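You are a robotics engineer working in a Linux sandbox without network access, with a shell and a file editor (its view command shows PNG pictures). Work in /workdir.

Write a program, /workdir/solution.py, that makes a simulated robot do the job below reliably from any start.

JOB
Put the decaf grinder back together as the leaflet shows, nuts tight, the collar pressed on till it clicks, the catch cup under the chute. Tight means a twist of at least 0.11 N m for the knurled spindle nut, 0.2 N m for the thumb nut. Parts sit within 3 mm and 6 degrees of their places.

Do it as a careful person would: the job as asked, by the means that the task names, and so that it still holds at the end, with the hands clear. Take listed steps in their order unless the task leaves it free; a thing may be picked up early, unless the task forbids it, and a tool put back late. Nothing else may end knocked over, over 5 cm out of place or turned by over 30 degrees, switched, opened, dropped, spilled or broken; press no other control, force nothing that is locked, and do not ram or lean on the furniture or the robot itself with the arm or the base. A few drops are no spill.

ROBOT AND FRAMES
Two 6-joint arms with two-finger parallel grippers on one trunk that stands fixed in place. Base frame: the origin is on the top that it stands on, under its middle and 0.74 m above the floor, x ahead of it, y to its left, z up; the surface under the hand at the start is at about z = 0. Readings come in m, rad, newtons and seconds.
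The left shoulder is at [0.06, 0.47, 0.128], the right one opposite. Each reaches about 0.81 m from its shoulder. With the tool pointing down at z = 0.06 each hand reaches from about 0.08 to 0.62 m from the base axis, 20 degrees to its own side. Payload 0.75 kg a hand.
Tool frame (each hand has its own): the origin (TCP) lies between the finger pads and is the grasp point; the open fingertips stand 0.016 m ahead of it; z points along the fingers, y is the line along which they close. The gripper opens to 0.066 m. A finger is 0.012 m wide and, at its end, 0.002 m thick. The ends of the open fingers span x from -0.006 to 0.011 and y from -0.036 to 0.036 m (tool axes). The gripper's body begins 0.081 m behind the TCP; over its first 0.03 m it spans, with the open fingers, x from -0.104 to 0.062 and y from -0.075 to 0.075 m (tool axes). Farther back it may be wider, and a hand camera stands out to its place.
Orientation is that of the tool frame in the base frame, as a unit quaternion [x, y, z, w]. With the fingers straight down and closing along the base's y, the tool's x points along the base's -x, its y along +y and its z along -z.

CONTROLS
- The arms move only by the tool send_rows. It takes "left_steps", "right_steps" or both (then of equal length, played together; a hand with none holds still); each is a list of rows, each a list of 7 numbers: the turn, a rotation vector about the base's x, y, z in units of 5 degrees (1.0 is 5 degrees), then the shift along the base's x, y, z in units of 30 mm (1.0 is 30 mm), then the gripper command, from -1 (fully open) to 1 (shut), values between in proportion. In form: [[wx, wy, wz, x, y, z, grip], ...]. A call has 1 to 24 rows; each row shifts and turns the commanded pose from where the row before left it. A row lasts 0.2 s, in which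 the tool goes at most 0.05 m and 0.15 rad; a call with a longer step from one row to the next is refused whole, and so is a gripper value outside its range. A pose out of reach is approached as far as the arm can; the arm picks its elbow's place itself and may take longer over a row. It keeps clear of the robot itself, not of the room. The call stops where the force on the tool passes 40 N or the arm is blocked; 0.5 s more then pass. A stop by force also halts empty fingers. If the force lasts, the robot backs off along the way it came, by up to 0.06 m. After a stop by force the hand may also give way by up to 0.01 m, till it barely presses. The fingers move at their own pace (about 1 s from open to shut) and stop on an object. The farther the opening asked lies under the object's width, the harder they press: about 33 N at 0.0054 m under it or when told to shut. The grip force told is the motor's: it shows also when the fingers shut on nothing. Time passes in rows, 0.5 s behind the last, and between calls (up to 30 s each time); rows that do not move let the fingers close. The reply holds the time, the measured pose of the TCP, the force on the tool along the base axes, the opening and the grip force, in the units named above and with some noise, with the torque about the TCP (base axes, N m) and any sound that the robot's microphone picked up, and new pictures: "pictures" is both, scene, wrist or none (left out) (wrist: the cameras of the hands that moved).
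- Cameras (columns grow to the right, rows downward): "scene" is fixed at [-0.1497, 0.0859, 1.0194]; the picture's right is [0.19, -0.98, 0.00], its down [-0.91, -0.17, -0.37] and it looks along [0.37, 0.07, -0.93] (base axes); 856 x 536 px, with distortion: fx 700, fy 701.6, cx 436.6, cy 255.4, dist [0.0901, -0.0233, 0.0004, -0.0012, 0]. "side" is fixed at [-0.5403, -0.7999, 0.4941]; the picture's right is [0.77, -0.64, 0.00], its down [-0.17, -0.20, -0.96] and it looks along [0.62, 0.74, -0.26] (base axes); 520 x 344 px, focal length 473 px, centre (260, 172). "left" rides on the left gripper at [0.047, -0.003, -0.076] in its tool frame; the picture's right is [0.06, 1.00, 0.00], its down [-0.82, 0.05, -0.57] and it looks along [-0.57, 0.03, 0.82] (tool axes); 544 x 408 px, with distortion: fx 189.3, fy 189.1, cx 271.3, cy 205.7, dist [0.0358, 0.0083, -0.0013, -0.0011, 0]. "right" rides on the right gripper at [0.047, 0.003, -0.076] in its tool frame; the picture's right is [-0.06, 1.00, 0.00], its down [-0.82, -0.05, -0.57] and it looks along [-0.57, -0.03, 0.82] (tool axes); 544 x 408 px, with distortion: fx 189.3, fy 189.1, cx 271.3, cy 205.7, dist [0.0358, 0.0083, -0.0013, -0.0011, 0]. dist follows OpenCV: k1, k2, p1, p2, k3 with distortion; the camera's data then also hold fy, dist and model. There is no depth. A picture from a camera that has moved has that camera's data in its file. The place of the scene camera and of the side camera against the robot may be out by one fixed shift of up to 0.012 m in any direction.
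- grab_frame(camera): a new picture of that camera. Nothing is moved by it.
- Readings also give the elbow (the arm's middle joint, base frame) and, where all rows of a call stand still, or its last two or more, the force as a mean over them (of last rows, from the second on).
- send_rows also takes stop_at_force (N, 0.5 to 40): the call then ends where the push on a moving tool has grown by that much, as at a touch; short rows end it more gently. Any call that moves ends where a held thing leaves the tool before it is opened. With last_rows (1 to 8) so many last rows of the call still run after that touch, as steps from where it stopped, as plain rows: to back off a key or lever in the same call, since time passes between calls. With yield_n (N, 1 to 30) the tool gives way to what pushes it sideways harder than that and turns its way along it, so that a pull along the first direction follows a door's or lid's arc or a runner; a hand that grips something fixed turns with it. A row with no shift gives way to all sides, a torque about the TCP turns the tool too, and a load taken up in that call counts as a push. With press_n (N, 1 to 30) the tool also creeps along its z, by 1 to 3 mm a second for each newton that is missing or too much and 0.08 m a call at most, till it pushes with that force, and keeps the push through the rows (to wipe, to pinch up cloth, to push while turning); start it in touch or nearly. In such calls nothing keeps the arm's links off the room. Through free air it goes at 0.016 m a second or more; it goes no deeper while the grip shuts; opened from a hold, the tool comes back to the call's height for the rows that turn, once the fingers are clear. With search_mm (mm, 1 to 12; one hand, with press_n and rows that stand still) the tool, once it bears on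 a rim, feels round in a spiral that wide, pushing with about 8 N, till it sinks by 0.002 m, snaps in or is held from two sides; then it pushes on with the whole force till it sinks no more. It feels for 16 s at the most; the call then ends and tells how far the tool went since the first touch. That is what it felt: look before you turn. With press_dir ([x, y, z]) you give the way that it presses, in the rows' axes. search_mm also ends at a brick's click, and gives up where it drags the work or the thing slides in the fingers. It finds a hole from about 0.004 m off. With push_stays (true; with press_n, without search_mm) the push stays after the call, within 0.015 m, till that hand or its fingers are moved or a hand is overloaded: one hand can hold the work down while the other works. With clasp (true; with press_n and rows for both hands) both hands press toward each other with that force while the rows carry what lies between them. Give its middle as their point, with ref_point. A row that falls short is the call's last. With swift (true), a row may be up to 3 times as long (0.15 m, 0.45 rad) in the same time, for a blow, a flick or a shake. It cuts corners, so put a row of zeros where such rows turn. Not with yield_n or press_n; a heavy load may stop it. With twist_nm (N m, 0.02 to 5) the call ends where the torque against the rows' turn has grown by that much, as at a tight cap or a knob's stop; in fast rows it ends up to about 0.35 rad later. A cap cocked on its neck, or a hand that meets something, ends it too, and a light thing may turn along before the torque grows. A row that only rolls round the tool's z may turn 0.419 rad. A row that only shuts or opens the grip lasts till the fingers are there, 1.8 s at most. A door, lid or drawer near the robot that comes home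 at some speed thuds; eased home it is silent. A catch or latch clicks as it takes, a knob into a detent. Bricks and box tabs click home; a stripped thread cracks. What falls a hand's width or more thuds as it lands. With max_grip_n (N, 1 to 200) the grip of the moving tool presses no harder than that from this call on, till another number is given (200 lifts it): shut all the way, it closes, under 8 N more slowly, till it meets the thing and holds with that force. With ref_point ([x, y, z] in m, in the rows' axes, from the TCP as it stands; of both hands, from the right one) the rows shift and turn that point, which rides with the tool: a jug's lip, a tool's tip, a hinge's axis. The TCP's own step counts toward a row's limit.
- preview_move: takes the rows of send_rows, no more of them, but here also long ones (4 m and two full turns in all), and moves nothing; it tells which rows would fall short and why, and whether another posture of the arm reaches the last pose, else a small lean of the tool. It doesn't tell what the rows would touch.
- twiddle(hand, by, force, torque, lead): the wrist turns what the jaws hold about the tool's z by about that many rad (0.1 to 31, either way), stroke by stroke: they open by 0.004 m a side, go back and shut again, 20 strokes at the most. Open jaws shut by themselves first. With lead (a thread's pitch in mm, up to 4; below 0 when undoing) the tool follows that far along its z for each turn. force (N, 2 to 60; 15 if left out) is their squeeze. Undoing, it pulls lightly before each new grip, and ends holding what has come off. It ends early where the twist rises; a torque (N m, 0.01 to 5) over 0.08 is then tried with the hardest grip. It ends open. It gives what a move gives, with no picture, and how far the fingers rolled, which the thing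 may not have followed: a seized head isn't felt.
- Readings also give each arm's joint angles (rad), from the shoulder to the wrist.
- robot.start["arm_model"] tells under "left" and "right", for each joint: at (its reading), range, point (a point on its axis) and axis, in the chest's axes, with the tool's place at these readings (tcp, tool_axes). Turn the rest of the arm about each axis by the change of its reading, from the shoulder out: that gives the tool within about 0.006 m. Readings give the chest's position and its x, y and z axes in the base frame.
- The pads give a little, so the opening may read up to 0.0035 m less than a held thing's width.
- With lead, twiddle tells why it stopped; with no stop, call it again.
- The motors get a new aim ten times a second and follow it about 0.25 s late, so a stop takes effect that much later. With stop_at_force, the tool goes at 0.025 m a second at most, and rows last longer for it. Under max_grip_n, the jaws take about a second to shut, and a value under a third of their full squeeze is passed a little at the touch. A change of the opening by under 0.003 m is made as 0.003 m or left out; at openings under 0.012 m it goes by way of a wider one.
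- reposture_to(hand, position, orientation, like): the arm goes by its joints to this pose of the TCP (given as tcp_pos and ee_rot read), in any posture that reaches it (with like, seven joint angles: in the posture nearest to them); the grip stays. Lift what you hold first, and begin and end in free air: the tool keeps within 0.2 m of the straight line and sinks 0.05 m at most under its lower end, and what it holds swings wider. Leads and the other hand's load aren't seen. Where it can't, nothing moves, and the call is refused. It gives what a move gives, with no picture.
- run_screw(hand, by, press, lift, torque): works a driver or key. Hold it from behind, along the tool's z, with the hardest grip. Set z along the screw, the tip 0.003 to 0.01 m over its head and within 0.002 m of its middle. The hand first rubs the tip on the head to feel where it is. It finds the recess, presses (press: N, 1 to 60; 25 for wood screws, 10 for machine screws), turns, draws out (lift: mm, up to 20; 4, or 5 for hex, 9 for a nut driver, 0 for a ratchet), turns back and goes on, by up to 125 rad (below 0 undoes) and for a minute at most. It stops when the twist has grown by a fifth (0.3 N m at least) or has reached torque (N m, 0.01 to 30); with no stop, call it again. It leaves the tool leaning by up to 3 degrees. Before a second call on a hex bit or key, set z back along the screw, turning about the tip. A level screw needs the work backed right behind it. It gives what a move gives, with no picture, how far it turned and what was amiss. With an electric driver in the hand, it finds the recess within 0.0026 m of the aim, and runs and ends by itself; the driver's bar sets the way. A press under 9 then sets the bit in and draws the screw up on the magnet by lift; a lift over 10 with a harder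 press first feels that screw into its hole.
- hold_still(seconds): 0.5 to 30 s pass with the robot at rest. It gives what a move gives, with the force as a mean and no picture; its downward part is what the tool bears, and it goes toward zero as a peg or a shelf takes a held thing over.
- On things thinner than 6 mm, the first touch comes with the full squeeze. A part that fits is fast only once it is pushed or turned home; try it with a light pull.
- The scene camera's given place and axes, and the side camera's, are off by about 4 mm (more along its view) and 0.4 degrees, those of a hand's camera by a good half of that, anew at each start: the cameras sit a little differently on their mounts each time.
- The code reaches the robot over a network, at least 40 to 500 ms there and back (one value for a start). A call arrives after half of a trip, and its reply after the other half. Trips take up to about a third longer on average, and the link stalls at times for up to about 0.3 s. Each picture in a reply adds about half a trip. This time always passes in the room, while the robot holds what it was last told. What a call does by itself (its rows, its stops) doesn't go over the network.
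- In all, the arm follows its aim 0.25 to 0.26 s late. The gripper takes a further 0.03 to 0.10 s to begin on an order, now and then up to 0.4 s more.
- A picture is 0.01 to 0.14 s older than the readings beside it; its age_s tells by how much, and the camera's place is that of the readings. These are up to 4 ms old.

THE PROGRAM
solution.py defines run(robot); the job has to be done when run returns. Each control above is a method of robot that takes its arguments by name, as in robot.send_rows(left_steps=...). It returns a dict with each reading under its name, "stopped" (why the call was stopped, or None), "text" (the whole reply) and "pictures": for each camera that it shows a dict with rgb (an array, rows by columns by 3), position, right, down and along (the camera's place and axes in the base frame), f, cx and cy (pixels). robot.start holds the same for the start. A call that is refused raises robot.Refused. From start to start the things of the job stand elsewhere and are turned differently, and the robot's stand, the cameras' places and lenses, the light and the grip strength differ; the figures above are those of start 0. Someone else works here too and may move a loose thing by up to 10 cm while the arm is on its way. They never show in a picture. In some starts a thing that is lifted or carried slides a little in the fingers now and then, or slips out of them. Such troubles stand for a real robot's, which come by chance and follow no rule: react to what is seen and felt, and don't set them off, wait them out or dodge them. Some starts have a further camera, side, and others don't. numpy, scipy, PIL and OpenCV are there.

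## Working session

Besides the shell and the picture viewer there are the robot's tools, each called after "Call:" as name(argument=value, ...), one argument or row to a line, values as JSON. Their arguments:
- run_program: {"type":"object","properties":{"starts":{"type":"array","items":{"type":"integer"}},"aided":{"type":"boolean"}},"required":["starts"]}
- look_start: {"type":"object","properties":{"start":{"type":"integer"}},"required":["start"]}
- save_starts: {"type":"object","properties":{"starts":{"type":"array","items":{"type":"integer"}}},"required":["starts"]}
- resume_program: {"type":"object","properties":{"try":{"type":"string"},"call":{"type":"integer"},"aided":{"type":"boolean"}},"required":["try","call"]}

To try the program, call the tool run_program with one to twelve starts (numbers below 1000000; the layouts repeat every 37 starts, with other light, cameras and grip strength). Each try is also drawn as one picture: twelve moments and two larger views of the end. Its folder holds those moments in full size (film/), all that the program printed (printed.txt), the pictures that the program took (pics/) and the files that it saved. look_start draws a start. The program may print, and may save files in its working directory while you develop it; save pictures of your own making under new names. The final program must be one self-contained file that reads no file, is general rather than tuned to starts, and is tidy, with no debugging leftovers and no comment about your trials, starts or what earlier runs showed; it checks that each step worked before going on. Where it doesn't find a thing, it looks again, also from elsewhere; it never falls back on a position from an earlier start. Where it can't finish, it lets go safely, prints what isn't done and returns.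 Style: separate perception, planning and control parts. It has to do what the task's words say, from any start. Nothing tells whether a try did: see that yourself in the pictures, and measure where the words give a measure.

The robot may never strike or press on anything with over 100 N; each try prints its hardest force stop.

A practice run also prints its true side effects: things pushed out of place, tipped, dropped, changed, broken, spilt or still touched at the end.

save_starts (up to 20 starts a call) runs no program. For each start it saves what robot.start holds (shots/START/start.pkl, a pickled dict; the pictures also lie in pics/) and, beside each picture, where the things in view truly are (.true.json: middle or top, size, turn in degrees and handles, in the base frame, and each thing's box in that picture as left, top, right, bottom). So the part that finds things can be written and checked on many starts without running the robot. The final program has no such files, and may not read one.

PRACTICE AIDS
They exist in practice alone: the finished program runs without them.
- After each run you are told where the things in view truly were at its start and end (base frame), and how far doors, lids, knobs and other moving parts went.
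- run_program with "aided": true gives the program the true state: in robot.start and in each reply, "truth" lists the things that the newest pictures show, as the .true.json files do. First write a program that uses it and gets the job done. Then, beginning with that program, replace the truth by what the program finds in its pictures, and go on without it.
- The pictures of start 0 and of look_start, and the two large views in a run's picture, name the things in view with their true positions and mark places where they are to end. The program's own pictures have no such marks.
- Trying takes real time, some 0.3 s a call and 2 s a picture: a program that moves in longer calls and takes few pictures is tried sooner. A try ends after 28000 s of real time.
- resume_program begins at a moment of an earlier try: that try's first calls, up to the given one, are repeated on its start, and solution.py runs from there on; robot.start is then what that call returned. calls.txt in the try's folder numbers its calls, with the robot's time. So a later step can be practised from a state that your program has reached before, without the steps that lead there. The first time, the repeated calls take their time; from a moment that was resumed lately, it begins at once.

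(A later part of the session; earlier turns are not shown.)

```bash
cd /workdir; cat src/p_job.py
```

```text
# ======================================================================================================================
# Control: both arms at the bench
# ======================================================================================================================

@dataclass
class Load:
    """A part in a hand: the tool's pose where it took the part, and the part's pose in the tool frame then and now."""
    arm: Arm
    kind: Kind
    tilt: float
    origin: np.ndarray
    taken: np.ndarray
    held: np.ndarray
    slid: bool = False

    @property
    def place(self):
        return self.arm.tool @ self.held

    def tool_for(self, place):
        return place @ inverse(self.held)

    def points(self):
        return carry(self.held, self.kind.corners)


class Hands:
    """Looks round the bench, takes parts up and sets them down. One arm works while the other rests."""

    def __init__(self, robot):
        self.robot = robot
        self.arms = {side: Arm(robot, side) for side in SIDES}
        self.bench = Bench()
        self.planner = Planner(self.bench, self.arms)
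        self.scene_rig = FixedRig()
        self.tours, self.close_views = 0, []
        self.load, self.failed = None, []

    def bulk(self, arm):
        """The widest opening that a hand has on its next move, and the corners of what it holds."""
        cargo = self.load.points() if self.load and self.load.arm is arm else None
        return max(arm.opening, (1 - arm.grip) * FULL_OPENING / 2), cargo

    def can_go(self, arm, first, then):
        """Whether a free route leads to a pose, and the robot agrees to it and to the way on to a second pose."""
        self.rest(self.planner.other(arm))
        course = self.planner.room(arm, other_rests=False).route(first, *self.bulk(arm))
        return course is not None and arm.can_reach([*course, arm.rig.joints(then)])

    def move(self, arm, tool):
        """Takes an arm along a free route to a pose. It backs off from what it meets, and does not go that way again."""
        for _ in range(3):
            if not arm.anchored:
                arm.anchor()
            room = self.planner.room(arm, other_rests=False)
            course = room.route(tool, *self.bulk(arm))
            if course is not None and not arm.travel(course):
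                return
            bumped = course is not None and arm.bumped
            arm.glide(room.way_out(*self.bulk(arm)))
            if bumped:
                raise Mishap(f"the {arm.side} arm has met something on its way")
        raise Mishap(f"the {arm.side} arm finds no free route")

    def rest(self, arm):
        if np.linalg.norm(arm.tool[:3, 3] - rest_pose(arm.side)[:3, 3]) > 0.04:
            self.move(arm, rest_pose(arm.side))

    def go(self, arm, tool):
        self.rest(self.planner.other(arm))
        self.move(arm, tool)

    def rise_and_rest(self):
        for arm in self.arms.values():
            arm.anchor()
            if arm.tool[2, 3] < 0.22:
                arm.glide(lifted(arm.tool, 0.26 - arm.tool[2, 3]), pace=1.0)
        for side in SIDES[::-1]:
            self.rest(self.arms[side])

    def find_motor(self):
        """Finds the motor with a hand's camera. The scene camera may show where to look."""
        picture = self.robot.grab_frame(camera="scene")["pictures"]["scene"]
        scene = View(picture, self.scene_rig, given_pose(picture))
        self.bench.find_motor(scene)
        for number, arm in product(range(2), self.arms.values()):
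            arm.grip = -1.0
            for tool in self.planner.tour(arm, number):
                self.go(arm, tool)
                if self.bench.find_motor(arm.view()):
                    self.bench.sight_motor(scene)
                    return
        if self.bench.motor is None:
            raise Stuck("the grinder's motor is not to be found")

    def tour(self, side):
        """Takes a hand's camera over the bench. Returns its views, and whether they show the motor in its place."""
        arm, views, sightings = self.arms[side], [], 0
        arm.grip = -1.0
        for tool in self.planner.tour(arm, self.tours):
            self.go(arm, tool)
            views.append(arm.view())
            if self.tours == 0 and len(views) < 3:
                self.bench.sight_fingers(views[-1], arm.opening)
            sightings += self.bench.sight_motor(views[-1]) is not None
        return views, sightings > 1

    def look_round(self):
        """Finds out where the hands truly are, and where the parts stand."""
        in_place = self.tours > 0
        if in_place:
            self.bench.motor_touched()
            left_views, in_place = self.tour("left")
        if not in_place:
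            self.find_motor()
            left_views, in_place = self.tour("left")
        right_views, seen_from_right = self.tour("right")
        if not in_place or not (seen_from_right or self.tours):
            raise Mishap("the hands' cameras do not find the motor")
        views, self.close_views = self.close_views + left_views + right_views, []
        self.tours += 1
        wanted = [step.kind for step in STEPS if step not in self.bench.fitted]
        for part, leads in self.bench.take_stock(views, wanted).items():
            missing = wanted.count(part)
            while leads and missing:
                missing -= self.examine(Thing(part, leads.pop(0)))

    def examine(self, thing):
        """Looks from several sides for a part that is thought to lie somewhere. Tells whether it does."""
        views = []
        for arm, tool in self.planner.peeks(thing):
            arm.grip = -1.0
            self.go(arm, tool)
            views.append(arm.view())
        return self.bench.identify(views, thing)

    def sight(self, arm, thing):
        view = arm.view()
        if not self.bench.sight_thing(view, thing):
            self.close_views = [view]
            raise Mishap(f"the {thing.kind.name} is not where it was seen")

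    def choose(self, step, thing):
        """The easiest plan for a part that the robot agrees to, and if possible none that has failed before.

        Where there is none, a close look may show that there is room after all.
        """
        plans = self.planner.plans(step, thing)
        plans.sort(key=lambda plan: plan.cost + 5 * sum(map(plan.resembles, self.failed)))
        refused = []
        for plan in plans:
            arm = plan.arm
            if len(refused) > 30 or (arm, plan.yaw, plan.tilt, plan.lift) in refused:
                continue
            refused.append((arm, plan.yaw, plan.tilt, plan.lift))
            arm.grip = 1 - 2 * open_width(plan.kind) / FULL_OPENING
            if self.can_go(arm, plan.lookout(thing.spot.pose()), plan.grasp(thing.spot.pose())):
                return plan
        if thing.measured or not (peeks := self.planner.peeks(thing)):
            raise Mishap(f"no hand can get at the {thing.kind.name}")
        self.go(*peeks[0])
        self.sight(peeks[0][0], thing)
        return self.choose(step, thing)

    def approach(self, step, thing):
        """Brings a hand over a part and measures it there. Returns the plan for taking it."""
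        kind = thing.kind
        for _ in range(3):
            plan = self.choose(step, thing)
            arm, before = plan.arm, thing.spot.value.copy()
            self.failed.append(plan)
            self.go(arm, plan.lookout(thing.spot.pose()))
            self.failed.pop()
            self.sight(arm, thing)
            turn = wrapped(thing.spot.value[2] - before[2], kind.period) if kind.period else 0.0
            plan.yaw += turn
            cost = self.planner.room(arm, thing).cost([plan.grasp(thing.spot.pose())], open_width(kind))
            if abs(turn) < 0.15 and cost < plan.cost + 6:
                return plan
        raise Mishap(f"there is no room to take the {kind.name}")

    def close_on(self, plan, thing):
        """Comes down round a part, with a last look on the way, and shuts the fingers. Tells whether they hold it."""
        arm, kind = plan.arm, thing.kind
        arm.glide(withdrawn(plan.grasp(thing.spot.pose()), rise(kind) - 0.02))
        self.sight(arm, thing)
        if kind.period:
            plan.yaw += wrapped(thing.spot.value[2] + plan.skew - plan.yaw, kind.period)
        grasp, tolerance = plan.grasp(thing.spot.pose()), 0.0008 if kind.radius < 0.02 else 0.0014
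        arm.sink_to(withdrawn(grasp, rise(kind) - 0.026), tolerance=0.0015, slack=0.003)
        if kind.height - kind.tip > 0.015:
            arm.glide(withdrawn(grasp, 0.006), pace=0.3)
        if arm.sink_to(grasp, tolerance, slack=1.3 * tolerance) < 2.5 * tolerance:
            arm.open_to(0.0)
        if -0.005 < arm.opening - kind.width < 0.003:
            return True
        arm.open_to(open_width(kind))
        arm.glide(withdrawn(arm.tool, rise(kind)))
        return False

    def pick(self, plan, thing):
        arm, kind = plan.arm, thing.kind
        if not any(self.close_on(plan, thing) for _ in range(3)):
            self.failed.append(plan)
            raise Mishap(f"the fingers did not get hold of the {kind.name}")
        held = inverse(arm.tool) @ thing.spot.pose()
        held = pose((held[1, 2] / held[2, 2], 0, 0)) @ held
        held[1, 3] = 0.0
        if plan.turned:
            kind, held = plan.turned[0], held @ plan.turned[1]
        self.bench.things.remove(thing)
        self.load = Load(arm, kind, plan.tilt, arm.tool, held, held)
        arm.glide(withdrawn(lifted(arm.tool, 0.008), 0.022))
        self.check_hold()

    def check_hold(self):
        if self.load.arm.opening < self.load.kind.width - 0.008:
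            raise Slipped(f"the {self.load.kind.name} has slipped out of the fingers")

    def look_at_load(self, proof=GOOD_FIT):
        """Measures how the part lies in the fingers. Returns the view."""
        load = self.load
        self.check_hold()
        view = load.arm.view()
        load.held, moved = self.bench.sight_load(view, load.kind, load.taken, proof)
        change = twist_between(load.taken, load.held)
        load.slid = moved and (np.hypot(*change[:2]) > 0.08 or np.linalg.norm(change[3:]) > 0.005)
        view.screens += [(solid, inverse(load.arm.rig.mount()) @ load.held) for solid in load.kind.solids]
        return view

    def let_go(self, arm, kind, height):
        """Opens the fingers, and draws the hand back till they are this far above where they were."""
        arm.anchor()
        if self.load:
            self.check_hold()
        arm.open_to(release_width(kind))
        self.load = None
        arm.glide(arm.tool @ upright(z=height / min(arm.tool[2, 2], -0.7)))

    def set_down(self, wished=None):
        """Stands the part on the table, at the wished place if that is free, else at another."""
        load, arm, kind = self.load, self.load.arm, self.load.kind
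        places = self.planner.parkings(arm, kind, load.held, wished)[:60]
        place = next((each for each in places if self.can_go(arm, *map(load.tool_for, parking_path(each)))), None)
        if place is None:
            raise Mishap(f"there is no place to set the {kind.name} down")
        self.go(arm, load.tool_for(lifted(place, HOVER)))
        self.look_at_load()
        clear = 0.012 if load.slid else 0.005
        arm.sink_to(load.tool_for(lifted(place, clear)), tolerance=0.002, slack=0.002)
        arm.feel((clear + 0.012) * DOWN, give=0.002)
        standing = Thing(kind, Spot(*load.place[:2, 3], heading(load.place[:, 0])))
        self.let_go(arm, kind, rise(kind))
        self.bench.things.append(standing)

    def put_back(self):
        """Lets the part down where it was taken, or failing that where it is, till it rests on something."""
        load, arm = self.load, self.load.arm
        with suppress(Mishap):
            self.move(arm, lifted(load.origin, HOVER))
        self.check_hold()
        arm.feel(arm.tool[2, 3] * DOWN, stride=0.003)
        self.let_go(arm, load.kind, rise(load.kind))

    def fetch(self, step):
        """Gets the step's part into the hand that is to fit it."""
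        for _ in range(5):
            things = [thing for thing in self.bench.things if thing.kind.part is step.kind]
            if not things:
                self.bench.lost.setdefault(step.kind)
                raise Mishap(f"the {step.kind.name} is not to be seen")
            thing = min(things, key=lambda thing: thing.kind.angle + gap(thing.spot.value, SHOULDER["left"]))
            plan = self.approach(step, thing)
            self.pick(plan, thing)
            if plan.relay is None:
                return
            self.set_down(plan.relay)
            if plan.kind is not step.kind and not self.examine(self.bench.things.pop()):
                raise Mishap(f"the {step.kind.name} is not where it was set down")
        raise Mishap(f"the {step.kind.name} cannot be brought into reach")


# ======================================================================================================================
# The job
# ======================================================================================================================

class Job(Hands):
    """Goes through the leaflet's steps."""
    NUDGES = [*circle(1.1 * MM, count=6)[[0, 3, 1, 4, 2, 5], :2],
              *circle(2.2 * MM, count=8)[[0, 4, 2, 6, 1, 5, 3, 7], :2]]
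    TRIES = 9
    nudges = None

    def motor_near(self, view, step):
        """The motor's upright pose, such that the step's place is where this view has it."""
        self.bench.motor_touched()
        seen = self.bench.sight_motor(view)
        if seen is None:
            return self.bench.motor.pose()
        entry = step.at(step.entry)
        return upright(*carry(seen, entry[:3, 3]), heading(seen[:, 0])) @ inverse(entry)

    def take_aim(self, step):
        """Measures the part in the fingers and the motor in one picture. Returns the motor's pose."""
        view = self.look_at_load()
        if self.load.slid:
            raise Mishap(f"the {step.kind.name} has slid in the fingers")
        return self.motor_near(view, step)

    def present(self, step):
        """Holds the part over its place. Returns the turn about its own axis with which it is to go there."""
        load = self.load
        cost, yaw = self.planner.fitting(self.planner.room(load.arm), step, load.held, load.tilt)
        if cost == np.inf:
            raise Mishap(f"the {step.kind.name} cannot be fitted as it is held")
        self.go(load.arm, load.tool_for(self.bench.motor.pose() @ step.path()[0] @ upright(yaw=yaw)))
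        return upright(yaw=yaw)

    def lower(self, step, goal):
        """Lets the part down from its entry till it rests. Tells whether its foot has come to the height goal."""
        load, arm = self.load, self.load.arm

        def down_to(height):
            return (load.place[2, 3] - height) * DOWN

        free = arm.feel(down_to(max(step.entry - 0.008, goal - 0.006)))
        if free and step.entry - goal > 0.02:
            arm.glide(pose(shift=down_to(goal + 0.006)) @ arm.tool, pace=0.25, learn=False)
        if free:
            arm.feel(down_to(goal - 0.008))
        self.look_at_load(SURE_FIT)
        if load.slid and (load.place[2, 2] < np.cos(0.1) or load.place[2, 3] > goal + 0.003):
            raise Mishap(f"the {step.kind.name} has slid in the fingers")
        return load.place[2, 3] < goal + min(0.0045, 0.0018 + 0.17 * (step.entry - goal))

    def insert(self, step, turn, goal, takes=None):
        """Puts the part down to the height goal, and tries beside its place where it meets a rim.

        takes: a further test of each try, as a function of the motor's pose.
        """
        load, arm = self.load, self.load.arm
        motor = self.take_aim(step)
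        for number, nudge in enumerate([(0, 0), (0, 0), *islice(self.nudges, 6)]):
            def tool_at(height):
                return load.tool_for(motor @ upright(*nudge) @ step.at(height) @ turn)

            arm.glide(tool_at(step.entry + 0.009), pace=0.3)
            if number < 2 or number % 3 == 0:
                motor = self.take_aim(step)
            arm.sink_to(tool_at(step.entry + 0.003))
            if self.lower(step, goal) and (takes is None or takes(motor)):
                return
            arm.glide(lifted(arm.tool, max(0.002, step.entry + 0.007 - load.place[2, 3])), pace=0.25)
        raise Mishap(f"the {step.kind.name} does not go into its place")

    def screw(self, step, turn):
        arm = self.load.arm
        room, lean = self.planner.room(arm), self.planner.lean(arm, step)

        def locate(height):
            self.bench.shape.cover(step, height)
            return self.motor_near(arm.view(), step)

        def takes(motor):
            engaged.append(runner.engage(motor, last_yaw))
            if engaged == [False, False]:
                self.load.kind = fallen(step.kind, np.pi)
                raise Mishap(f"the thread does not take the {step.kind.name} this way up")
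            return engaged[-1]

        runner = NutRunner(arm, step, lean, self.planner.arc(room, step, 0.0, lean), locate)
        last_yaw, engaged = self.planner.arc(room, step, self.load.tilt)[1], []
        self.insert(step, turn, step.start, takes)
        self.load = None
        runner.run()

    def press(self, step, turn):
        """Sets the part on, and presses it ever harder till it clicks."""
        arm = self.load.arm
        arm.heard = ""
        self.insert(step, turn, step.seat + 0.003)
        arm.anchor()
        rest = arm.joints + arm.lag.lead(arm.joints, np.array([0, 1, 1, 0, 0, 0]))
        for force in np.arange(6, 36, 3):
            if "snap" in arm.heard or "click" in arm.heard:
                return
            if arm.push(force * DOWN, rest):
                break
        if not arm.is_held_down():
            raise Mishap(f"the {step.kind.name} has not clicked")

    def slide(self, step, turn):
        """Slides the part in just above its floor, and trims its place by eye before it is let down."""
        load, arm = self.load, self.load.arm
        *_, outside, inside = (place @ turn for place in step.path())
        motor = self.take_aim(step)
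        arm.glide(load.tool_for(motor @ lifted(outside, 0.02)), pace=0.4)
        motor = self.take_aim(step)
        arm.sink_to(load.tool_for(motor @ outside), slack=0.001)
        motor = self.take_aim(step)
        arm.glide(load.tool_for(motor @ upright(y=-0.005) @ inside), pace=0.2, learn=False)
        for _ in range(5):
            arm.step(load.tool_for(motor @ inside), learn=False)
            motor = self.take_aim(step)
            if gap(load.place[:3, 3], (motor @ inside)[:3, 3]) < 0.0012:
                break
        if gap(load.place[:3, 3], (motor @ inside)[:3, 3]) > 0.0025:
            raise Mishap(f"the {step.kind.name} does not go into its place")
        self.nestle(step, arm, load.place[2, 3] - step.seat)

    def nestle(self, step, arm, height):
        """Brings a part that hangs this high between its rails gently up to its stop, and lets it down."""
        arm.feel(step.TO_STOP * self.bench.motor.pose()[:3, 1], stride=0.001, give=0.002)
        arm.feel((height + 0.004) * DOWN, stride=0.001, give=0.0015)

    def inspect(self, step):
        """Looks from above at a part on the motor. Returns the shift that it still needs, if that shows."""
        place = carry(self.bench.motor.pose(), [*step.place, 0])
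        for arm, tool in self.planner.peeks(Thing(step.kind, Spot(*place[:2], floor=0.07))):
            self.go(arm, tool)
            self.bench.motor_touched()
            if (shift := self.bench.sight_fitted(arm.view(), step)) is not None:
                return shift
        return None

    def trim(self, step, arm, grasp):
        """Takes a part that was slid in again, from the pose in which it was let go, till it is seen to stand right."""
        for _ in range(3):
            clear, grip = arm.tool, arm.grip
            shift = self.inspect(step)
            if shift is None or step.looks_home(shift):
                return
            arm.grip = grip
            self.go(arm, clear)
            arm.glide(grasp @ upright(z=-0.004), pace=0.3)
            arm.settle(grasp)
            arm.open_to(0.0)
            with suppress(Slipped):
                arm.settle(pose(shift=self.bench.motor.pose()[:3, :3] @ shift) @ lifted(grasp, 0.0015), learn=False)
                self.nestle(step, arm, 0.0015)
            grasp = arm.tool
            self.let_go(arm, step.kind, clearing(step.kind))

    def back_out(self, step):
        """Takes the part back to where it hovered."""
        load, hover = self.load, self.bench.motor.pose() @ step.path()[0]
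        shift = hover[:3, 3] - load.place[:3, 3]
        if isinstance(step, Sliding):
            load.arm.glide(pose(shift=shift * [1, 1, 0]) @ lifted(load.arm.tool, 0.001), pace=0.25)
        load.arm.glide(lifted(load.arm.tool, max(0.002, shift[2])), pace=0.3)

    def put_in_place(self, step):
        arm, turn = self.load.arm, self.present(step)
        try:
            if isinstance(step, Sliding):
                self.slide(step, turn)
            elif isinstance(step, Screwing):
                self.screw(step, turn)
            elif isinstance(step, Clicking):
                self.press(step, turn)
            else:
                self.insert(step, turn, step.seat)
        except Mishap:
            if self.load:
                self.back_out(step)
            raise
        grasp = arm.tool
        self.let_go(arm, step.kind, clearing(step.kind))
        self.bench.add_fitted(step)
        if isinstance(step, Sliding):
            with suppress(Mishap):
                self.trim(step, arm, grasp)

    def recover(self, mishap):
        """Empties the hands after a mishap. Tells whether the bench is still as it is known."""
        load = self.load
        if load is None:
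            return False
        if not isinstance(mishap, Slipped):
            with suppress(Mishap):
                self.set_down()
                if load.kind.period is None or load.kind is load.kind.part:
                    return True
            with suppress(Slipped):
                if self.load:
                    self.check_hold()
                    self.put_back()
        self.bench.lost[load.kind.part], self.load = load.place[:2, 3], None
        return False

    def fit(self, step):
        known, self.nudges, self.failed = self.tours > 0, cycle(self.NUDGES), []
        for _ in range(self.TRIES):
            try:
                if not known:
                    self.look_round()
                self.fetch(step)
                self.put_in_place(step)
                return
            except Mishap as mishap:
                print(f"Trying again: {mishap}.")
                known = self.recover(mishap)
        raise Stuck(f"the {step.kind.name} could not be fitted")

    def clear_away(self):
        """Sets down what is still held, and takes both hands away from the work."""
        if self.load:
            self.recover(None)
        for arm in self.arms.values():
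            if arm.grip == 1:
                arm.open_to(min(arm.opening + 0.01, FULL_OPENING))
            self.rest(arm)

    def do(self):
        self.rise_and_rest()
        for step in STEPS:
            self.fit(step)
```

```bash
cd /workdir; cat src/m_arm.py; grep -n "class Sliding" -A45 src/c_grinder.py
```

```text
# ======================================================================================================================
# Control: one arm
# ======================================================================================================================

class Lag:
    """A Kalman filter for how far an aim must lead each joint: a sag, plus play in the way that it turns.

    Both have a fixed part, and a part that grows with the lever of the hand's weight about that joint.
    """
    FIRST = 1e-3 * np.array([[0, 0, 2.8, 0], [9, 75, 8, 22], [0, 0, 6, 0],
                             [0, 0, 2.5, 0], [-1, 0, 4, 0], [0, 0, 2.8, 0]])
    SPREAD = 1e-3 * np.array([[2, 0, 1, 0], [8, 20, 3, 8], [8, 30, 2, 5],
                              [2, 30, 1, 0], [4, 30, 1, 5], [2, 0, 1, 0]])
    JOINT_SCATTER, TOOL_SCATTER = 0.001, np.array([0.002] * 3 + [0.0005] * 3)

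    def __init__(self, side):
        self.side = side
        self.state, self.doubt = self.FIRST.flatten(), np.diag(self.SPREAD.flatten() ** 2)

    def _terms(self, joints, way):
        tool, twists = joint_twists(self.side, joints)
        levers = tool[2, :3] @ (twists[3:] + np.cross(twists[:3].T, [0, 0, -HAND / 2]).T)
        return block_diag(*np.c_[np.ones(6), levers, way, way * np.abs(levers)])

    def lead(self, joints, way):
        return self._terms(joints, way) @ self.state

    def learn(self, joints, way, lead, known, travel):
        """Takes in the lead of the joints that are known to have turned, after a move of some length."""
        drift = self.SPREAD * [0, 0, min(0.03 + 0.4 * travel, 0.3), 0]
        drift[:, 0] = 0.0007 + min(0.01 * travel, 0.003)
        self.doubt += np.diag(drift.flatten() ** 2)
        terms = self._terms(joints, way)[known]
        scatter = (np.linalg.pinv(joint_twists(self.side, joints)[1]) * self.TOOL_SCATTER)[known]
        variance = terms @ self.doubt @ terms.T + scatter @ scatter.T + self.JOINT_SCATTER ** 2 * np.eye(len(terms))
        gain = self.doubt @ terms.T @ np.linalg.inv(variance)
        self.state += gain @ (lead[known] - terms @ self.state)
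        self.doubt -= gain @ terms @ self.doubt


class Arm:
    """Moves one arm to true poses. Its joints stick, so each command leads its joint in the way that it is to turn."""
    ROW_SHIFT, ROW_TURN = 0.04, 0.125
    LEVERS = np.array([0.04, 0.04, 0.02, 1.0, 1.0, 0.5])
    STIFFNESS = np.array([280.0, 280.0, 280.0, 60.0, 60.0, 25.0])
    TURNING_BACK = np.array([0.0, 0.9, 0.4, 0.0, 0.0, 0.0]) * MM

    def __init__(self, robot, side):
        self.robot, self.side, self.rig, self.lag = robot, side, ArmRig(side), Lag(side)
        self.heard, self.bumped = "", False
        self._read(robot.start)
        self.aim, self.way, self.anchored = self.joints.copy(), np.zeros(6), False
        self.grip = -1.0
        self.camera_offset = self.reading[:3, 3] - self._tool_in(robot.start["pictures"][side])[:3, 3]

    def _read(self, reply):
        self.reply = reply
        self.reading = pose(Rotation.from_quat(reply[self.side + "_ee_rot"]).as_rotvec(), reply[self.side + "_tcp_pos"])
        self.joints = np.delete(reply[self.side + "_joint angles"], 2)
        tool, twists = joint_twists(self.side, self.joints)
        self.joints += np.linalg.pinv(twists[3:]) @ twist_between(tool, self.reading)[3:]
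        self.opening = reply[self.side + "_opening"]
        self.force = np.array(reply[self.side + "_wrist_force"])
        self.twist = -self.reading[:3, 2] @ reply[self.side + "_wrist_torque"]
        self.heard += reply.get("heard") or ""

    def _tool_in(self, picture):
        return given_pose(picture) @ inverse(camera_mount(self.side))

    @property
    def tool(self):
        return self.rig.tool(self.joints)

    def view(self):
        picture = self.robot.grab_frame(camera=self.side)["pictures"][self.side]
        self.joints = backward(self.side, pose(shift=self.camera_offset) @ self._tool_in(picture))
        view = View(picture, self.rig, self.joints)
        view.screens = [(FINGER_SOLID, inverse(self.rig.mount()) @ frame) for frame in finger_poses(self.opening)]
        return view

    def _rows(self, aims, most_turn=0.148, most_shift=0.049):
        rows, last = [], forward(self.side, self.aim)
        for aim in aims:
            now = forward(self.side, aim)
            turn, shift = turn_of(now[:3, :3] @ last[:3, :3].T), now[:3, 3] - last[:3, 3]
            count = 1 + int(max(np.linalg.norm(turn) / most_turn, np.linalg.norm(shift) / most_shift))
            rows += [[*map(float, np.r_[turn / np.radians(5), shift / 0.03] / count), float(self.grip)]] * count
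            last = now
        return rows

    def send(self, aims, most_turn=0.148, **options):
        """Sends joint aims, one to a row. Tells whether the robot stopped short."""
        rows = self._rows(aims, most_turn)
        for first in range(0, len(rows), 24):
            steps = {self.side + "_steps": rows[first:first + 24]}
            self._read(self.robot.send_rows(**steps, pictures="none", **options))
            if self.reply["stopped"] or "out of reach" in self.reply["text"]:
                reason = self.reply["stopped"] or ""
                self.bumped = "force" in reason or "blocked" in reason
                self.anchor()
                if "left the tool" in reason:
                    raise Slipped(f"a part has slipped out of the {self.side} hand")
                return True
        self.aim = np.array(aims[-1])
        return False

    def anchor(self):
        """Rows only shift the robot's aim; this sets it outright, to where it holds the arm as it stands."""
        self.way = np.zeros(6)
        self.aim = self.joints + self.lag.lead(self.joints, self.way)
        tool = forward(self.side, self.aim)
        try:
            self._read(self.robot.reposture_to(hand=self.side, position=tool[:3, 3].tolist(),
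                                               orientation=Rotation.from_matrix(tool[:3, :3]).as_quat().tolist(),
                                               like=self.reply[self.side + "_joint angles"]))
            self.anchored = True
        except self.robot.Refused:
            self.anchored = False

    def can_reach(self, course):
        """Whether the robot would let the arm go through these joint readings."""
        stops = np.array(course)[np.unique(np.linspace(0, len(course) - 1, 12).astype(int))]
        reply = self.robot.preview_move(**{self.side + "_steps": self._rows(stops, np.inf, np.inf)})
        return "every row is in reach" in reply["text"]

    def follow(self, course, learn=True, **options):
        """Goes through joint readings, one to a row. With learn, the arm must end in free air."""
        start, rest, run = self.joints, self.joints, np.zeros(6)
        aims, aim = [], self.aim
        for joints in course:
            turning = np.abs(joints - rest) > np.where((joints - rest) * self.way < 0, 8e-4, 1e-6)
            way = np.where(turning, np.sign(joints - rest), self.way)
            if not aims and (way != self.way).any():
                aims.append(np.where(way != self.way, rest + self.lag.lead(rest, way), aim))
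            run = np.where(way == self.way, run, 0) + np.abs(joints - rest) * turning
            self.way, rest = way, np.where(turning, joints, rest)
            aim = np.where(turning, joints + self.lag.lead(joints, way), aim)
            aims.append(aim)
        stopped = self.send(aims, **options)
        if learn and self.anchored and not stopped:
            self.lag.learn(self.joints, self.way, self.aim - self.joints, run > 8e-4, np.abs(self.joints - start).max())
        return stopped

    def travel(self, course, pace=1.0, **options):
        """Goes through close-set joint readings at a share of full speed, easing in and out."""
        course = np.array([self.joints, *course])
        tools = [forward(self.side, joints) for joints in course]
        steps = np.array([twist_between(*pair) for pair in zip(tools, tools[1:])])
        lengths = (np.linalg.norm(steps.reshape(-1, 2, 3), axis=2) / [self.ROW_TURN, self.ROW_SHIFT]).max(axis=1)
        marks = np.r_[0, np.cumsum(lengths / pace + 1e-9)]
        stations = [marks[-1]]
        while (stride := min(1, 0.12 + 0.8 * (marks[-1] - stations[-1]), 0.4 + 0.4 * stations[-1])) < stations[-1]:
            stations.append(stations[-1] - stride)
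        return self.follow(np.array([np.interp(stations[::-1], marks, column) for column in course.T]).T, **options)

    def glide(self, tool, pace=0.5, **options):
        """Goes straight to a true pose."""
        start = self.tool
        twist = twist_between(start, tool)
        course = [self.rig.joints(start @ twisted(share * twist)) for share in np.linspace(0, 1, 11)[1:]]
        return self.travel(course, pace, **options)

    def miss(self, tool):
        return np.linalg.norm(twist_between(self.tool, tool) * self.LEVERS)

    def step(self, tool, **options):
        """A short move to a true pose. The sticky joints turn back only where the others cannot make up for them."""
        twists = joint_twists(self.side, self.joints + self.rig.value[:6])[1] * self.LEVERS[:, None]
        miss = twist_between(self.tool, tool) * self.LEVERS

        def cost(change):
            return np.linalg.norm(miss - twists @ change) + self.TURNING_BACK @ (change * self.way < 0)

        choices = [twists * [1, shoulder, elbow, 1, 1, 1] for shoulder, elbow in product((0, 1), repeat=2)]
        damping = 0.012 ** 2 * np.eye(6)
        change = min((np.linalg.solve(used.T @ used + damping, used.T @ miss) for used in choices), key=cost)
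        shares = np.linspace(0, 1, 3 + int(np.linalg.norm(miss) / 0.003))[1:]
        return self.follow([self.joints + change * share for share in shares], **options)

    def settle(self, tool, **options):
        """Trims a true pose that is nearly reached."""
        for _ in range(4):
            if self.miss(tool) > 0.0006:
                self.step(tool, **options)

    def sink_to(self, tool, tolerance=0.0006, slack=0.0015, tries=9):
        """Comes down to a true pose in ever shorter steps, which trim the rest. It may end too low by slack."""
        for _ in range(tries):
            above = self.tool[2, 3] - tool[2, 3]
            if -slack < above < 0.6 * slack and self.miss(lifted(tool, above)) < tolerance:
                break
            self.step(lifted(tool, 0.3 * above if above > 0.003 else above if -slack < above < 0 else 0.0))
        return self.miss(tool)

    def feel(self, shift, stride=0.002, give=0.003):
        """Shifts the aim in short steps, till the tool stays behind by give. Tells whether it went the whole way.

        Nothing is trimmed on the way, so that what the tool meets can guide it.
        """
        start, joints, length = self.tool, self.joints, np.linalg.norm(shift)
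        change = self.rig.joints(pose(shift=shift) @ start) - joints
        moving = (change * self.way > 0) | (np.abs(change) > 0.003)
        rest = self.aim - self.lag.lead(joints, self.way)
        self.way, lags = np.where(moving, np.sign(change), self.way), [0.0]
        for share in np.linspace(0, 1, 1 + int(np.ceil(length / stride - 0.01)))[1:]:
            change = moving * (self.rig.joints(pose(shift=share * shift) @ start) - joints)
            stopped = self.send([rest + change + self.lag.lead(joints + change, self.way)])
            lags.append(share * length - (self.tool - start)[:3, 3] @ shift / length)
            if stopped or lags[-1] > give and lags[-2] > give - 0.9 * stride:
                return False
        return True

    def push(self, force, rest):
        """Loads the joints, from an aim at which they rest, so that the tool pushes with a force and no torque."""
        tool, twists = joint_twists(self.side, self.joints)
        return self.send([rest + twists[3:].T @ tool[:3, :3].T @ force / self.STIFFNESS])

    def is_held_down(self):
        """Pulls up lightly, and tells whether the tool stays."""
        self.anchor()
        height = self.tool[2, 3]
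        self.send([self.aim] * 12, press_n=2.5, press_dir=[0.0, 0.0, 1.0])
        stays = self.tool[2, 3] < height + 0.003
        self.anchor()
        return stays

    def roll(self, angle, fast=False, **options):
        """Turns the last joint alone."""
        self.way[5] = np.sign(angle)
        angles = np.linspace(0, angle, 2 + int(abs(angle) / (0.4 if fast else 0.145)))[1:]
        return self.send(self.aim + np.outer(angles, np.eye(6)[5]), 0.41, **options)

    def open_to(self, opening):
        self.grip = float(np.clip(1 - 2 * opening / FULL_OPENING, -1, 1))
        self.send([self.aim])


class NutRunner:
    """Runs a nut down its post with one hand, stroke by stroke, and tightens it.

    arc: the yaws between which the hand, with this lean, is free to roll clockwise.
    locate: a function that measures the motor's pose, given the height of the nut.
    """

    def __init__(self, arm, step, lean, arc, locate):
        self.arm, self.step, self.lean, self.arc, self.locate = arm, step, lean, arc, locate
        self.motor = None
        self.turned, self.needed = 0.0, 2 * np.pi * (step.start - step.seat) / step.PITCH
        self.idle_twists = [0.05]

    @property
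    def yaw(self):
        return np.mean(self.arc) + wrapped(heading(-self.arm.tool[:3, 0]) - np.mean(self.arc))

    @property
    def idle(self):
        """The twist that the joint's own friction shows."""
        return np.clip(np.median(self.idle_twists), 0.04, 0.14)

    def swing(self, angle, fast=False, **options):
        """Turns the hand by its last joint alone if that points at the nut, else by all joints about the post."""
        arm, post = self.arm, self.motor @ self.step.at(0)
        tool, yaw = arm.tool, self.yaw
        upright_over_post = np.hypot(*tool[:2, 2]) < 0.05 and gap(tool[:3, 3], post[:3, 3]) < 0.0022
        if upright_over_post or self.lean and self.turned:
            stopped = arm.roll(angle, fast, **options)
        else:
            angles = np.linspace(0, angle, 2 + int(abs(angle) / arm.ROW_TURN))[1:]
            course = [arm.rig.joints(post @ upright(yaw=each) @ inverse(post) @ tool) for each in angles]
            stopped = arm.follow(course, learn=False, **options)
        if arm.grip == 1:
            self.turned += yaw - self.yaw
        return stopped

    def engage(self, motor, last_yaw):
        """Gives the nut its first stroke, as it was brought. Tells whether the thread has taken it."""
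        self.motor, self.turned = motor, 0.0
        self.swing(-((self.yaw - last_yaw) % (2 * np.pi)), twist_nm=0.15)
        return self.arm.is_held_down()

    def _grasp(self, yaw):
        return nut_grasp(self.step, self.motor, yaw, 0.0, self.lean)

    def regrip(self, look):
        """Opens, turns back, and takes the nut anew. Where the hand is far off, it comes down afresh from above."""
        arm, step = self.arm, self.step
        tolerance, slack = (0.0018, 0.003) if self.lean else (0.0009, 0.0018)
        for tries in range(4):
            arm.open_to(release_width(step.kind))
            afresh = tries or np.linalg.norm(twist_between(arm.tool, self._grasp(self.yaw))[:2]) > 0.07
            if afresh:
                arm.glide(lifted(self._grasp(self.yaw), 0.02), pace=0.3)
            self.swing(self.arc[0] - self.yaw, fast=True)
            if look or afresh:
                self.motor = self.locate(max(step.seat, step.start - step.PITCH * self.turned / (2 * np.pi)))
            if arm.sink_to(self._grasp(self.arc[0]), tolerance, slack, tries=7 if afresh else 5) < 0.004:
                arm.open_to(0.0)
            if abs(arm.opening - step.kind.width) < 0.004:
                return
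        raise Stuck(f"the fingers do not find the {step.kind.name} on its post")

    def stroke(self):
        """Turns the nut as far as the hand can, fast while its seat is far. Tells whether it met resistance."""
        free = min(self.yaw - self.arc[1], self.needed - 2.5 - self.turned)
        stopped = free > 0.3 and self.swing(-free, fast=True, twist_nm=0.15)
        if not stopped and self.yaw > self.arc[1] + 0.3:
            stopped = self.swing(self.arc[1] - self.yaw, twist_nm=0.1)
        if stopped or self.turned > self.needed - 4 and self.arm.twist > self.idle + 0.2:
            return True
        self.idle_twists.append(self.arm.twist)
        return False

    def wring(self, wanted):
        """Turns on by little steps, till the twist is as wanted or the fingers slide. Returns the highest twist."""
        arm = self.arm
        start, twists = arm.tool[:3, 3], [0.0]
        while len(twists) < 16 and twists[-1] < wanted:
            if self.yaw <= self.arc[1] or gap(arm.tool[:3, 3], start) >= 0.002 or self.swing(-0.05):
                break
            twists.append(arm.twist - self.idle)
        self.last = twists
        return max(twists)

    def run(self):
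        """Ends with the nut tight and still in the fingers."""
        step, firm_tries, look = self.step, 0, True
        for count in range(40):
            self.regrip(look or count % 3 == 0)
            before, twist = self.turned, 0.0
            try:
                look = self.stroke()
                if look and (self.turned > self.needed - 4 or self.turned < before + 0.6):
                    twist = self.wring(step.twist + 0.1)
            except Slipped:
                look = True
            firm_tries += twist > step.twist + 0.04
            if twist > step.twist + 0.1 and not self.lean or firm_tries == 2:
                return
            if self.turned > self.needed + 15:
                break
        raise Stuck(f"the {step.kind.name} does not get tight")
325:class Sliding(Step):
326-    """A part that slides in along the motor's y, between two rails and up to a stop."""
327-    RUN, TO_STOP = 0.027, 3 * MM
328-
329-    def looks_home(self, shift):
330-        """Whether a part that seems to need this shift is home. Rails and stop leave it little play but outward."""
331-        return abs(shift[0]) < 2.5 * MM and -4.5 * MM < shift[1] < 1.2 * MM
332-
333-    def path(self):
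334-        outside = upright(y=-self.RUN) @ self.at(self.entry)
335-        return [lifted(outside, Motor.body[1, 2]), lifted(outside, Motor.body[1, 2] / 2), outside, self.at(self.entry)]
336-
337-
338-HOVER = 0.025
339-SPINDLE, SPINDLE_TOP = (0, 31), 155 * MM
340-STEPS = (Step(BEARING, SPINDLE, 155, 100), Step(SWEEPER, SPINDLE, 155, 108), Step(CONE, SPINDLE, 155, 117),
341-         Step(BUSH, SPINDLE, 155, 137), Screwing(SPINDLE_NUT, SPINDLE, 155, 154.4, 146.8, 0.11),
342-         OverSpindle(HOUSING, SPINDLE, 120, 100),
343-         Screwing(THUMB_NUT, (-66, 31), 120, 115.5, 108, 0.2), Screwing(THUMB_NUT, (66, 31), 120, 115.5, 108, 0.2),
344-         OverSpindle(RING, SPINDLE, 134, 114), Clicking(COLLAR, SPINDLE, 140, 126),
345-         OverSpindle(HOPPER, SPINDLE, 156, 145), Step(LID, SPINDLE, 220, 213), Sliding(CUP, (0, -54.5), 15, 12))
```

```bash
cd /workdir; cat dev/h.py dev/r.py; cat /tmp/ed.py; cat dev/judge.py; cat src/z_run.py
```

```text
# ---- dev harness
import pickle,time,traceback,inspect,builtins
np.set_printoptions(precision=2,suppress=True,linewidth=200)
KINDS = (BEARING, SWEEPER, CONE, BUSH, SPINDLE_NUT, HOUSING, THUMB_NUT, RING, COLLAR, HOPPER, LID, CUP)
BYNAME={k.name:k for k in KINDS}
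_LOG=None
def log(*a):
    global _LOG
    _LOG=_LOG or open('log.txt','w');builtins.print(*a,file=_LOG,flush=True)
def print(*a): log('##',*a);builtins.print(*a)
class Log:
    def __init__(s,robot,start):
        s.r=robot;s.start=start;s.Refused=robot.Refused;s.truth={};s.n=0;s.trace=[];s.note(start);s.keys=set(start)
    def note(s,r):
        for n in {t['name'] for t in r.get('truth') or []}: s.truth[n]=[dict(t,call=s.n) for t in r['truth'] if t['name']==n]
    def __getattr__(s,k):
        def f(**kw):
            r=getattr(s.r,k)(**kw);s.n+=1;s.note(r);s.last=r
            s.trace.append((s.n,k,kw,{a:b for a,b in r.items() if a not in('pictures','text','truth')}))
            if k=='preview_move' and 'every row is in reach' not in r['text']: log('   preview:',r['text'][20:120].replace('\n',' '))
            if k in('send_rows','reposture_to'):
                new={a:r[a] for a in set(r)-s.keys if 'mean force' not in a and 'allow' not in a and 'so far' not in a}
                new={a:b for a,b in new.items() if 'torque' not in str(b)}
                if new or r['stopped'] and 'torque' not in r['stopped']: log('   call',s.n,str(new)[:170],r['stopped'])
            return r
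        return f
class DevJob(Job):
    def __init__(s,robot,start=None):
        s.r=Log(robot,start or robot.start);super().__init__(s.r);s.rec=[];s.t0=time.time();s.marks={};s.hook();s.now=''
    def hook(s):
        for a in s.arms.values():
            def f(course,a=a,**k):
                q0=a.joints;r=Arm.follow(a,course,**k)
                s.r.trace[-1][3]['lag']=dict(side=a.side,q0=q0,q=a.joints,aim=a.aim,way=a.way.copy(),goal=course[-1],ok=k.get('learn',True) and a.anchored and not r,by=inspect.stack(0)[1].function);return r
            def v(a=a):
                w=Arm.view(a);s.keep(a.side,inspect.stack(0)[1].function,w.posture,a.opening,a.rig.value.copy());return w
            a.follow=f;a.view=v
    def keep(s,cam,tag,q,opening=None,rig=None):
        p=dict(s.r.last['pictures'][cam]);p['jpg']=cv2.imencode('.jpg',p.pop('rgb'),[cv2.IMWRITE_JPEG_QUALITY,97,cv2.IMWRITE_JPEG_SAMPLING_FACTOR,cv2.IMWRITE_JPEG_SAMPLING_FACTOR_444])[1]
        s.rec.append(dict(tag=tag+' '+(s.load.kind.name if s.load else s.now),hand=cam,pic=p,q=q,opening=opening,truth=dict(s.r.truth),rig=rig,call=s.r.n,tour=s.tours,
            held=s.load and s.load.taken.copy(),motor=s.bench.motor and s.bench.motor.value.copy(),fitted=len(s.bench.fitted)))
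    def tru(s,kind,near=None):
        L=s.r.truth.get(kind.name)
        if not L:return ''
        m=s.r.truth['grinder motor'][0];t=min(L,key=lambda t:gap(t['centre'],m['centre'] if near is None else near))
        loc=carry(inverse(upright(*m['centre'][:2],0,np.radians(m['yaw']))),t['centre'])*1000
        return f"TRUE {t['centre'][:2]} local {loc[:2].round(1)} z {t['foot_top_z']} tilt {t['tilt']} yaw {t['yaw']} (age {s.r.n-t['call']})"
    def look_at_load(s,*a):
        v=super().look_at_load(*a);l=s.bench.last
        log(f'  {s.r.n} load q {l[0]:.2f} {l[1]:.2f} px {l[2]:.1f} {(l[3]*1000).round(0)}',s.load.arm.opening,'SLID' if s.load.slid else '',s.tru(s.load.kind,s.load.place[:3,3]) if l[2]>2 else '');return v
    def motor_near(s,view,step):
        b=s.bench.motor.pose();m=super().motor_near(view,step);l=s.bench.last
        log(f'  {s.r.n} motor q {l[0]:.2f} share {l[1]:.2f} moved {(twist_between(b@step.at(step.entry),m@step.at(step.entry))[2:]*1000).round(1)}');return m
    def lower(s,step,goal):
        r=super().lower(step,goal);log(f'  {s.r.n} lower {r} foot {s.load.place[2,3]*1000:.1f} goal {goal*1000:.1f} F {s.load.arm.force}');return r
    def pick(s,plan,thing):
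        log(f'  {s.r.n} plan',plan.arm.side,f'cost {plan.cost:.1f} yaw {plan.yaw:.2f} tilt {plan.tilt} lift {plan.lift} skew {plan.skew}',None if plan.relay is None else plan.relay[:2,3],f'TURN {plan.kind.angle:.2f}->{(plan.turned[0] if plan.turned else plan.kind).angle:.2f}' if plan.kind.angle else '','at',thing.spot.value*1000,[t['centre'] for t in s.r.truth.get(thing.kind.name,[])]);super().pick(plan,thing)
    def sight(s,arm,thing):
        try: super().sight(arm,thing)
        finally:
            if s.bench.last<.55: log(f'  {s.r.n} sight q {s.bench.last:.2f}',thing.spot.value*1000,[t['centre'] for t in s.r.truth.get(thing.kind.name,[])])
    def close_on(s,plan,thing):
        r=super().close_on(plan,thing)
        if not r: log(f'  {s.r.n} close_on failed')
        return r
    def recover(s,m):
        r=super().recover(m)
        if isinstance(m,Slipped):
            s.r.grab_frame(camera='scene');s.keep('scene','slip',None);log('   SLIP',s.r.truth.get(s.now))
        return r
    def look_round(s):
        super().look_round();s.r.grab_frame(camera='scene');s.keep('scene','after',None)
        log(f'  {s.r.n} stock',' '.join(f"{t.kind.name.split()[-1][:4]} {getattr(t,'score',0):.2f}"+(f"/{min(gap(t.spot.value,u['centre']) for u in s.r.truth[t.kind.name])*1000:.0f}" if t.kind.name in s.r.truth else '') for t in s.bench.things),len(s.bench.things),'of',13-len(s.bench.fitted))
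        for k in KINDS:
            for t in s.r.truth.get(k.name,[]):
                if t['tilt']>8: log('   TIPPED',t)
    def examine(s,thing):
        part,spot=thing.kind.part,thing.spot;n=len(s.rec);r=super().examine(thing);L=s.r.truth.get(part.name,[]);t=min(L,key=lambda t:gap(t['centre'],spot.value)) if L else None;seen=[]
        for e,q,f,sp in s.bench.last:
            key=(round(np.degrees(f.angle)),round(np.degrees(sp.value[2])/30) if f.period else 0)
            if key not in [k for k,_ in seen]: seen.append((key,f'{key[0]}@{np.degrees(sp.value[2]):.0f}:{e:.0f}/{q:.2f}'))
        for x in s.rec[n:]: x['lead']=(part.name,spot.value.copy(),spot.floor,s.r.n)
        log(f'  {s.r.n} examine {part.name} {r} views {len(s.rec)-n}',*[x for _,x in seen[:4]],'TRUE',t and (t['tilt'],t['yaw'],round(gap(t['centre'],(s.bench.things[-1].spot if r else spot).value)*1000),s.r.n-t['call']));return r
    def inspect(s,step):
        n=len(s.rec);r=super().inspect(step);s.r.grab_frame(camera='scene')
        log(f'  {s.r.n} inspect views {len(s.rec)-n}',s.rec[-1]['hand'],np.array(s.bench.last),'says local',None if r is None else step.place*1000-r[:2]*1000,s.tru(step.kind));return r
    def put_in_place(s,step):
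        super().put_in_place(step);log(f'  {s.r.n} fitted',s.tru(step.kind,carry(s.bench.motor.pose(),[*step.place,0])))
    def fit(s,step):
        s.now=step.kind.name;log(f'== {step.kind.name} call {s.r.n} real {time.time()-s.t0:.0f}s');s.mark(STEPS.index(step));super().fit(step)
    def mark(s,i):
        if s.tours: s.marks[i]=(s.r.n,pickle.dumps(dict(rigs={h:a.rig.value for h,a in s.arms.items()},lag={h:(a.lag.state,a.lag.doubt) for h,a in s.arms.items()},motor=s.bench.motor.value,leaflet=s.bench.leaflet,clutter=[c.points for c in s.bench.clutter],
            things=[(t.kind.name,t.spot.value) for t in s.bench.things],grip={h:a.grip for h,a in s.arms.items()})))
    def restore(s,O,i):
        for h,a in s.arms.items():
            a.rig.value=O['rigs'][h].copy();a.lag.state,a.lag.doubt=O['lag'][h];a.grip=O['grip'][h];a.rig.guess=a.rig.value.copy();a.rig.spread=a.rig.spread*.05
        b=s.bench;b.motor=Spot(*O['motor'],.001,.005);b.leaflet=O['leaflet'];b.things=[Thing(BYNAME[n],Spot(*v)) for n,v in O['things']];b.clutter=[Solid(c) for c in O['clutter']];s.tours=1
        for st in STEPS[:i]: b.add_fitted(st)
        s.r.keys|=set(s.r.start)
    def save(s):
        pickle.dump(dict(rec=s.rec,trace=s.r.trace,marks=s.marks,spot=s.bench.motor and s.bench.motor.value,rigs={h:a.rig.value for h,a in s.arms.items()}),open('rec.pkl','wb'));print('calls',s.r.n,f'real {time.time()-s.t0:.0f}s')
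def _wrap(name,fmt):
    old=getattr(NutRunner,name)
    def f(s,*a,**k):
        t=time.time();r=old(s,*a,**k);log(f'   {s.arm.robot.n} {name}',fmt(s,r),f'{time.time()-t:.0f}s');return r
    setattr(NutRunner,name,f)
_wrap('stroke',lambda s,r:f'{s.turned:.1f} twist {s.arm.twist:.2f} {r}')
_wrap('wring',lambda s,r:f'{np.array(s.last)} {s.arm.opening}')
_wrap('engage',lambda s,r:f'{r} rise {1000*(s.arm.robot.trace[-2][3]["left_tcp_pos"][2]-s.arm.robot.trace[-3][3]["left_tcp_pos"][2]):.1f} turned {s.turned:.1f} arc {np.array(s.arc)}')
def dev_run(robot,cls=DevJob,old=None,i=0,steps=None):
    st=None
    if old:
        O=pickle.loads(pickle.load(open(f'/workdir/runs/{old}/rec.pkl','rb'))['marks'][i][1])
        st=robot.send_rows(left_steps=[[0]*6+[O['grip']['left']]],right_steps=[[0]*6+[O['grip']['right']]],pictures='both')
    j=cls(robot,st)
    def work():
        if old:
            j.restore(O,i)
            for step in STEPS[i:steps]: j.fit(step)
        else: j.do()
    for part in (work,j.clear_away):
        try: part()
        except (Stuck,Mishap) as e: print('Stopped:',e)
        except Exception: log(traceback.format_exc());print(traceback.format_exc()[-300:])
    print('fitted',len(j.bench.fitted));j.save()
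def run(robot): dev_run(robot)
def sub(f,a,b):
    p='/workdir/src/'+f+'.py';s=open(p).read();assert s.count(a)==1,(f,s.count(a),a[:60]);open(p,'w').write(s.replace(a,b))
import numpy as np
def judge(name,motor,axis,nuts,cup):
    # motor frame from the two studs (66,31), (-66,31) and the parts on the spindle
    nuts=np.array(nuts,float);sp=(np.mean(axis,axis=0)*len(axis)+nuts.sum(0))/(len(axis)+2)
    d=nuts[0]-nuts[1];y0=np.radians(motor[2]);a=np.arctan2(d[1],d[0]);a=y0+(a-y0+np.pi/2)%np.pi-np.pi/2;a=(a+y0)/2
    R=np.array([[np.cos(a),-np.sin(a)],[np.sin(a),np.cos(a)]]);l=R.T@(np.array(cup)-sp)+[0,31]
    print(name,'cup local',l.round(1),'off',np.hypot(l[0],l[1]+55).round(1),'worst on axis',np.hypot(*(np.array(axis)-sp).T).max().round(1))
if __name__=='__main__':
    judge(626109,(379,191,177),[(378,160),(378,160),(377,160),(378,159),(377,160),(378,159),(377,160),(376,160),(377,160),(377,160)],[(443,156),(311,164)],(381,247))
    judge(622129,(324,210,161),[(314,181),(314,180),(314,181),(314,181),(314,180),(313,181),(313,181),(314,181),(314,181)],[(376,159),(251,203)],(342,261))
    judge(389835,(380,176,-88),[(411,176),(411,176),(411,177),(411,177),(411,177),(411,177),(410,176),(410,176),(411,177)],[(409,243),(412,111)],(324,175))
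    judge(355414,(407,236,-92),[(438,235),(438,234),(438,234),(437,235),(438,234),(437,234),(437,234),(438,235),(437,235)],[(436,169),(439,301)],(351,238))
    judge(530109,(385,152,95),[(354,149),(355,148),(355,149),(354,149),(354,148),(354,149),(354,149),(355,149)],[(360,83),(349,215)],(442,155))
    judge(683614,(342,159,-89),[(373,160),(373,159),(373,160),(373,159),(373,160),(373,161),(373,159),(373,160)],[(374,93),(372,225)],(287,158))
    judge(269087,(397,171,-92),[(429,170),(429,170),(428,171),(429,170),(429,169),(428,170),(429,170)],[(426,104),(431,236)],(340,174))
    judge(607496,(312,179,10),[(307,210),(307,209),(307,209),(307,209),(306,209),(307,210),(307,211),(307,210),(307,209)],[(372,221),(242,198)],(322,124))
    judge(298536,(379,186,-94),[(410,184),(409,184),(409,184),(410,184),(410,184),(409,185),(409,184)],[(415,249),(404,118)],(323,191))
    judge(323096,(331,281,96),[(300,277),(300,278),(300,278),(300,277),(300,278),(299,278),(300,278),(300,278)],[(307,212),(293,344)],(385,286))


def run(robot):
    job = Job(robot)
    for part in (job.do, job.clear_away):
        try:
            part()
        except (Stuck, Mishap, robot.Refused, np.linalg.LinAlgError) as trouble:
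            print(f"Stopped: {trouble}.")
    left = [step.kind.name for step in STEPS if step not in job.bench.fitted]
    print(f"Not fitted: {', '.join(left)}." if left else "The grinder is back together.")
```

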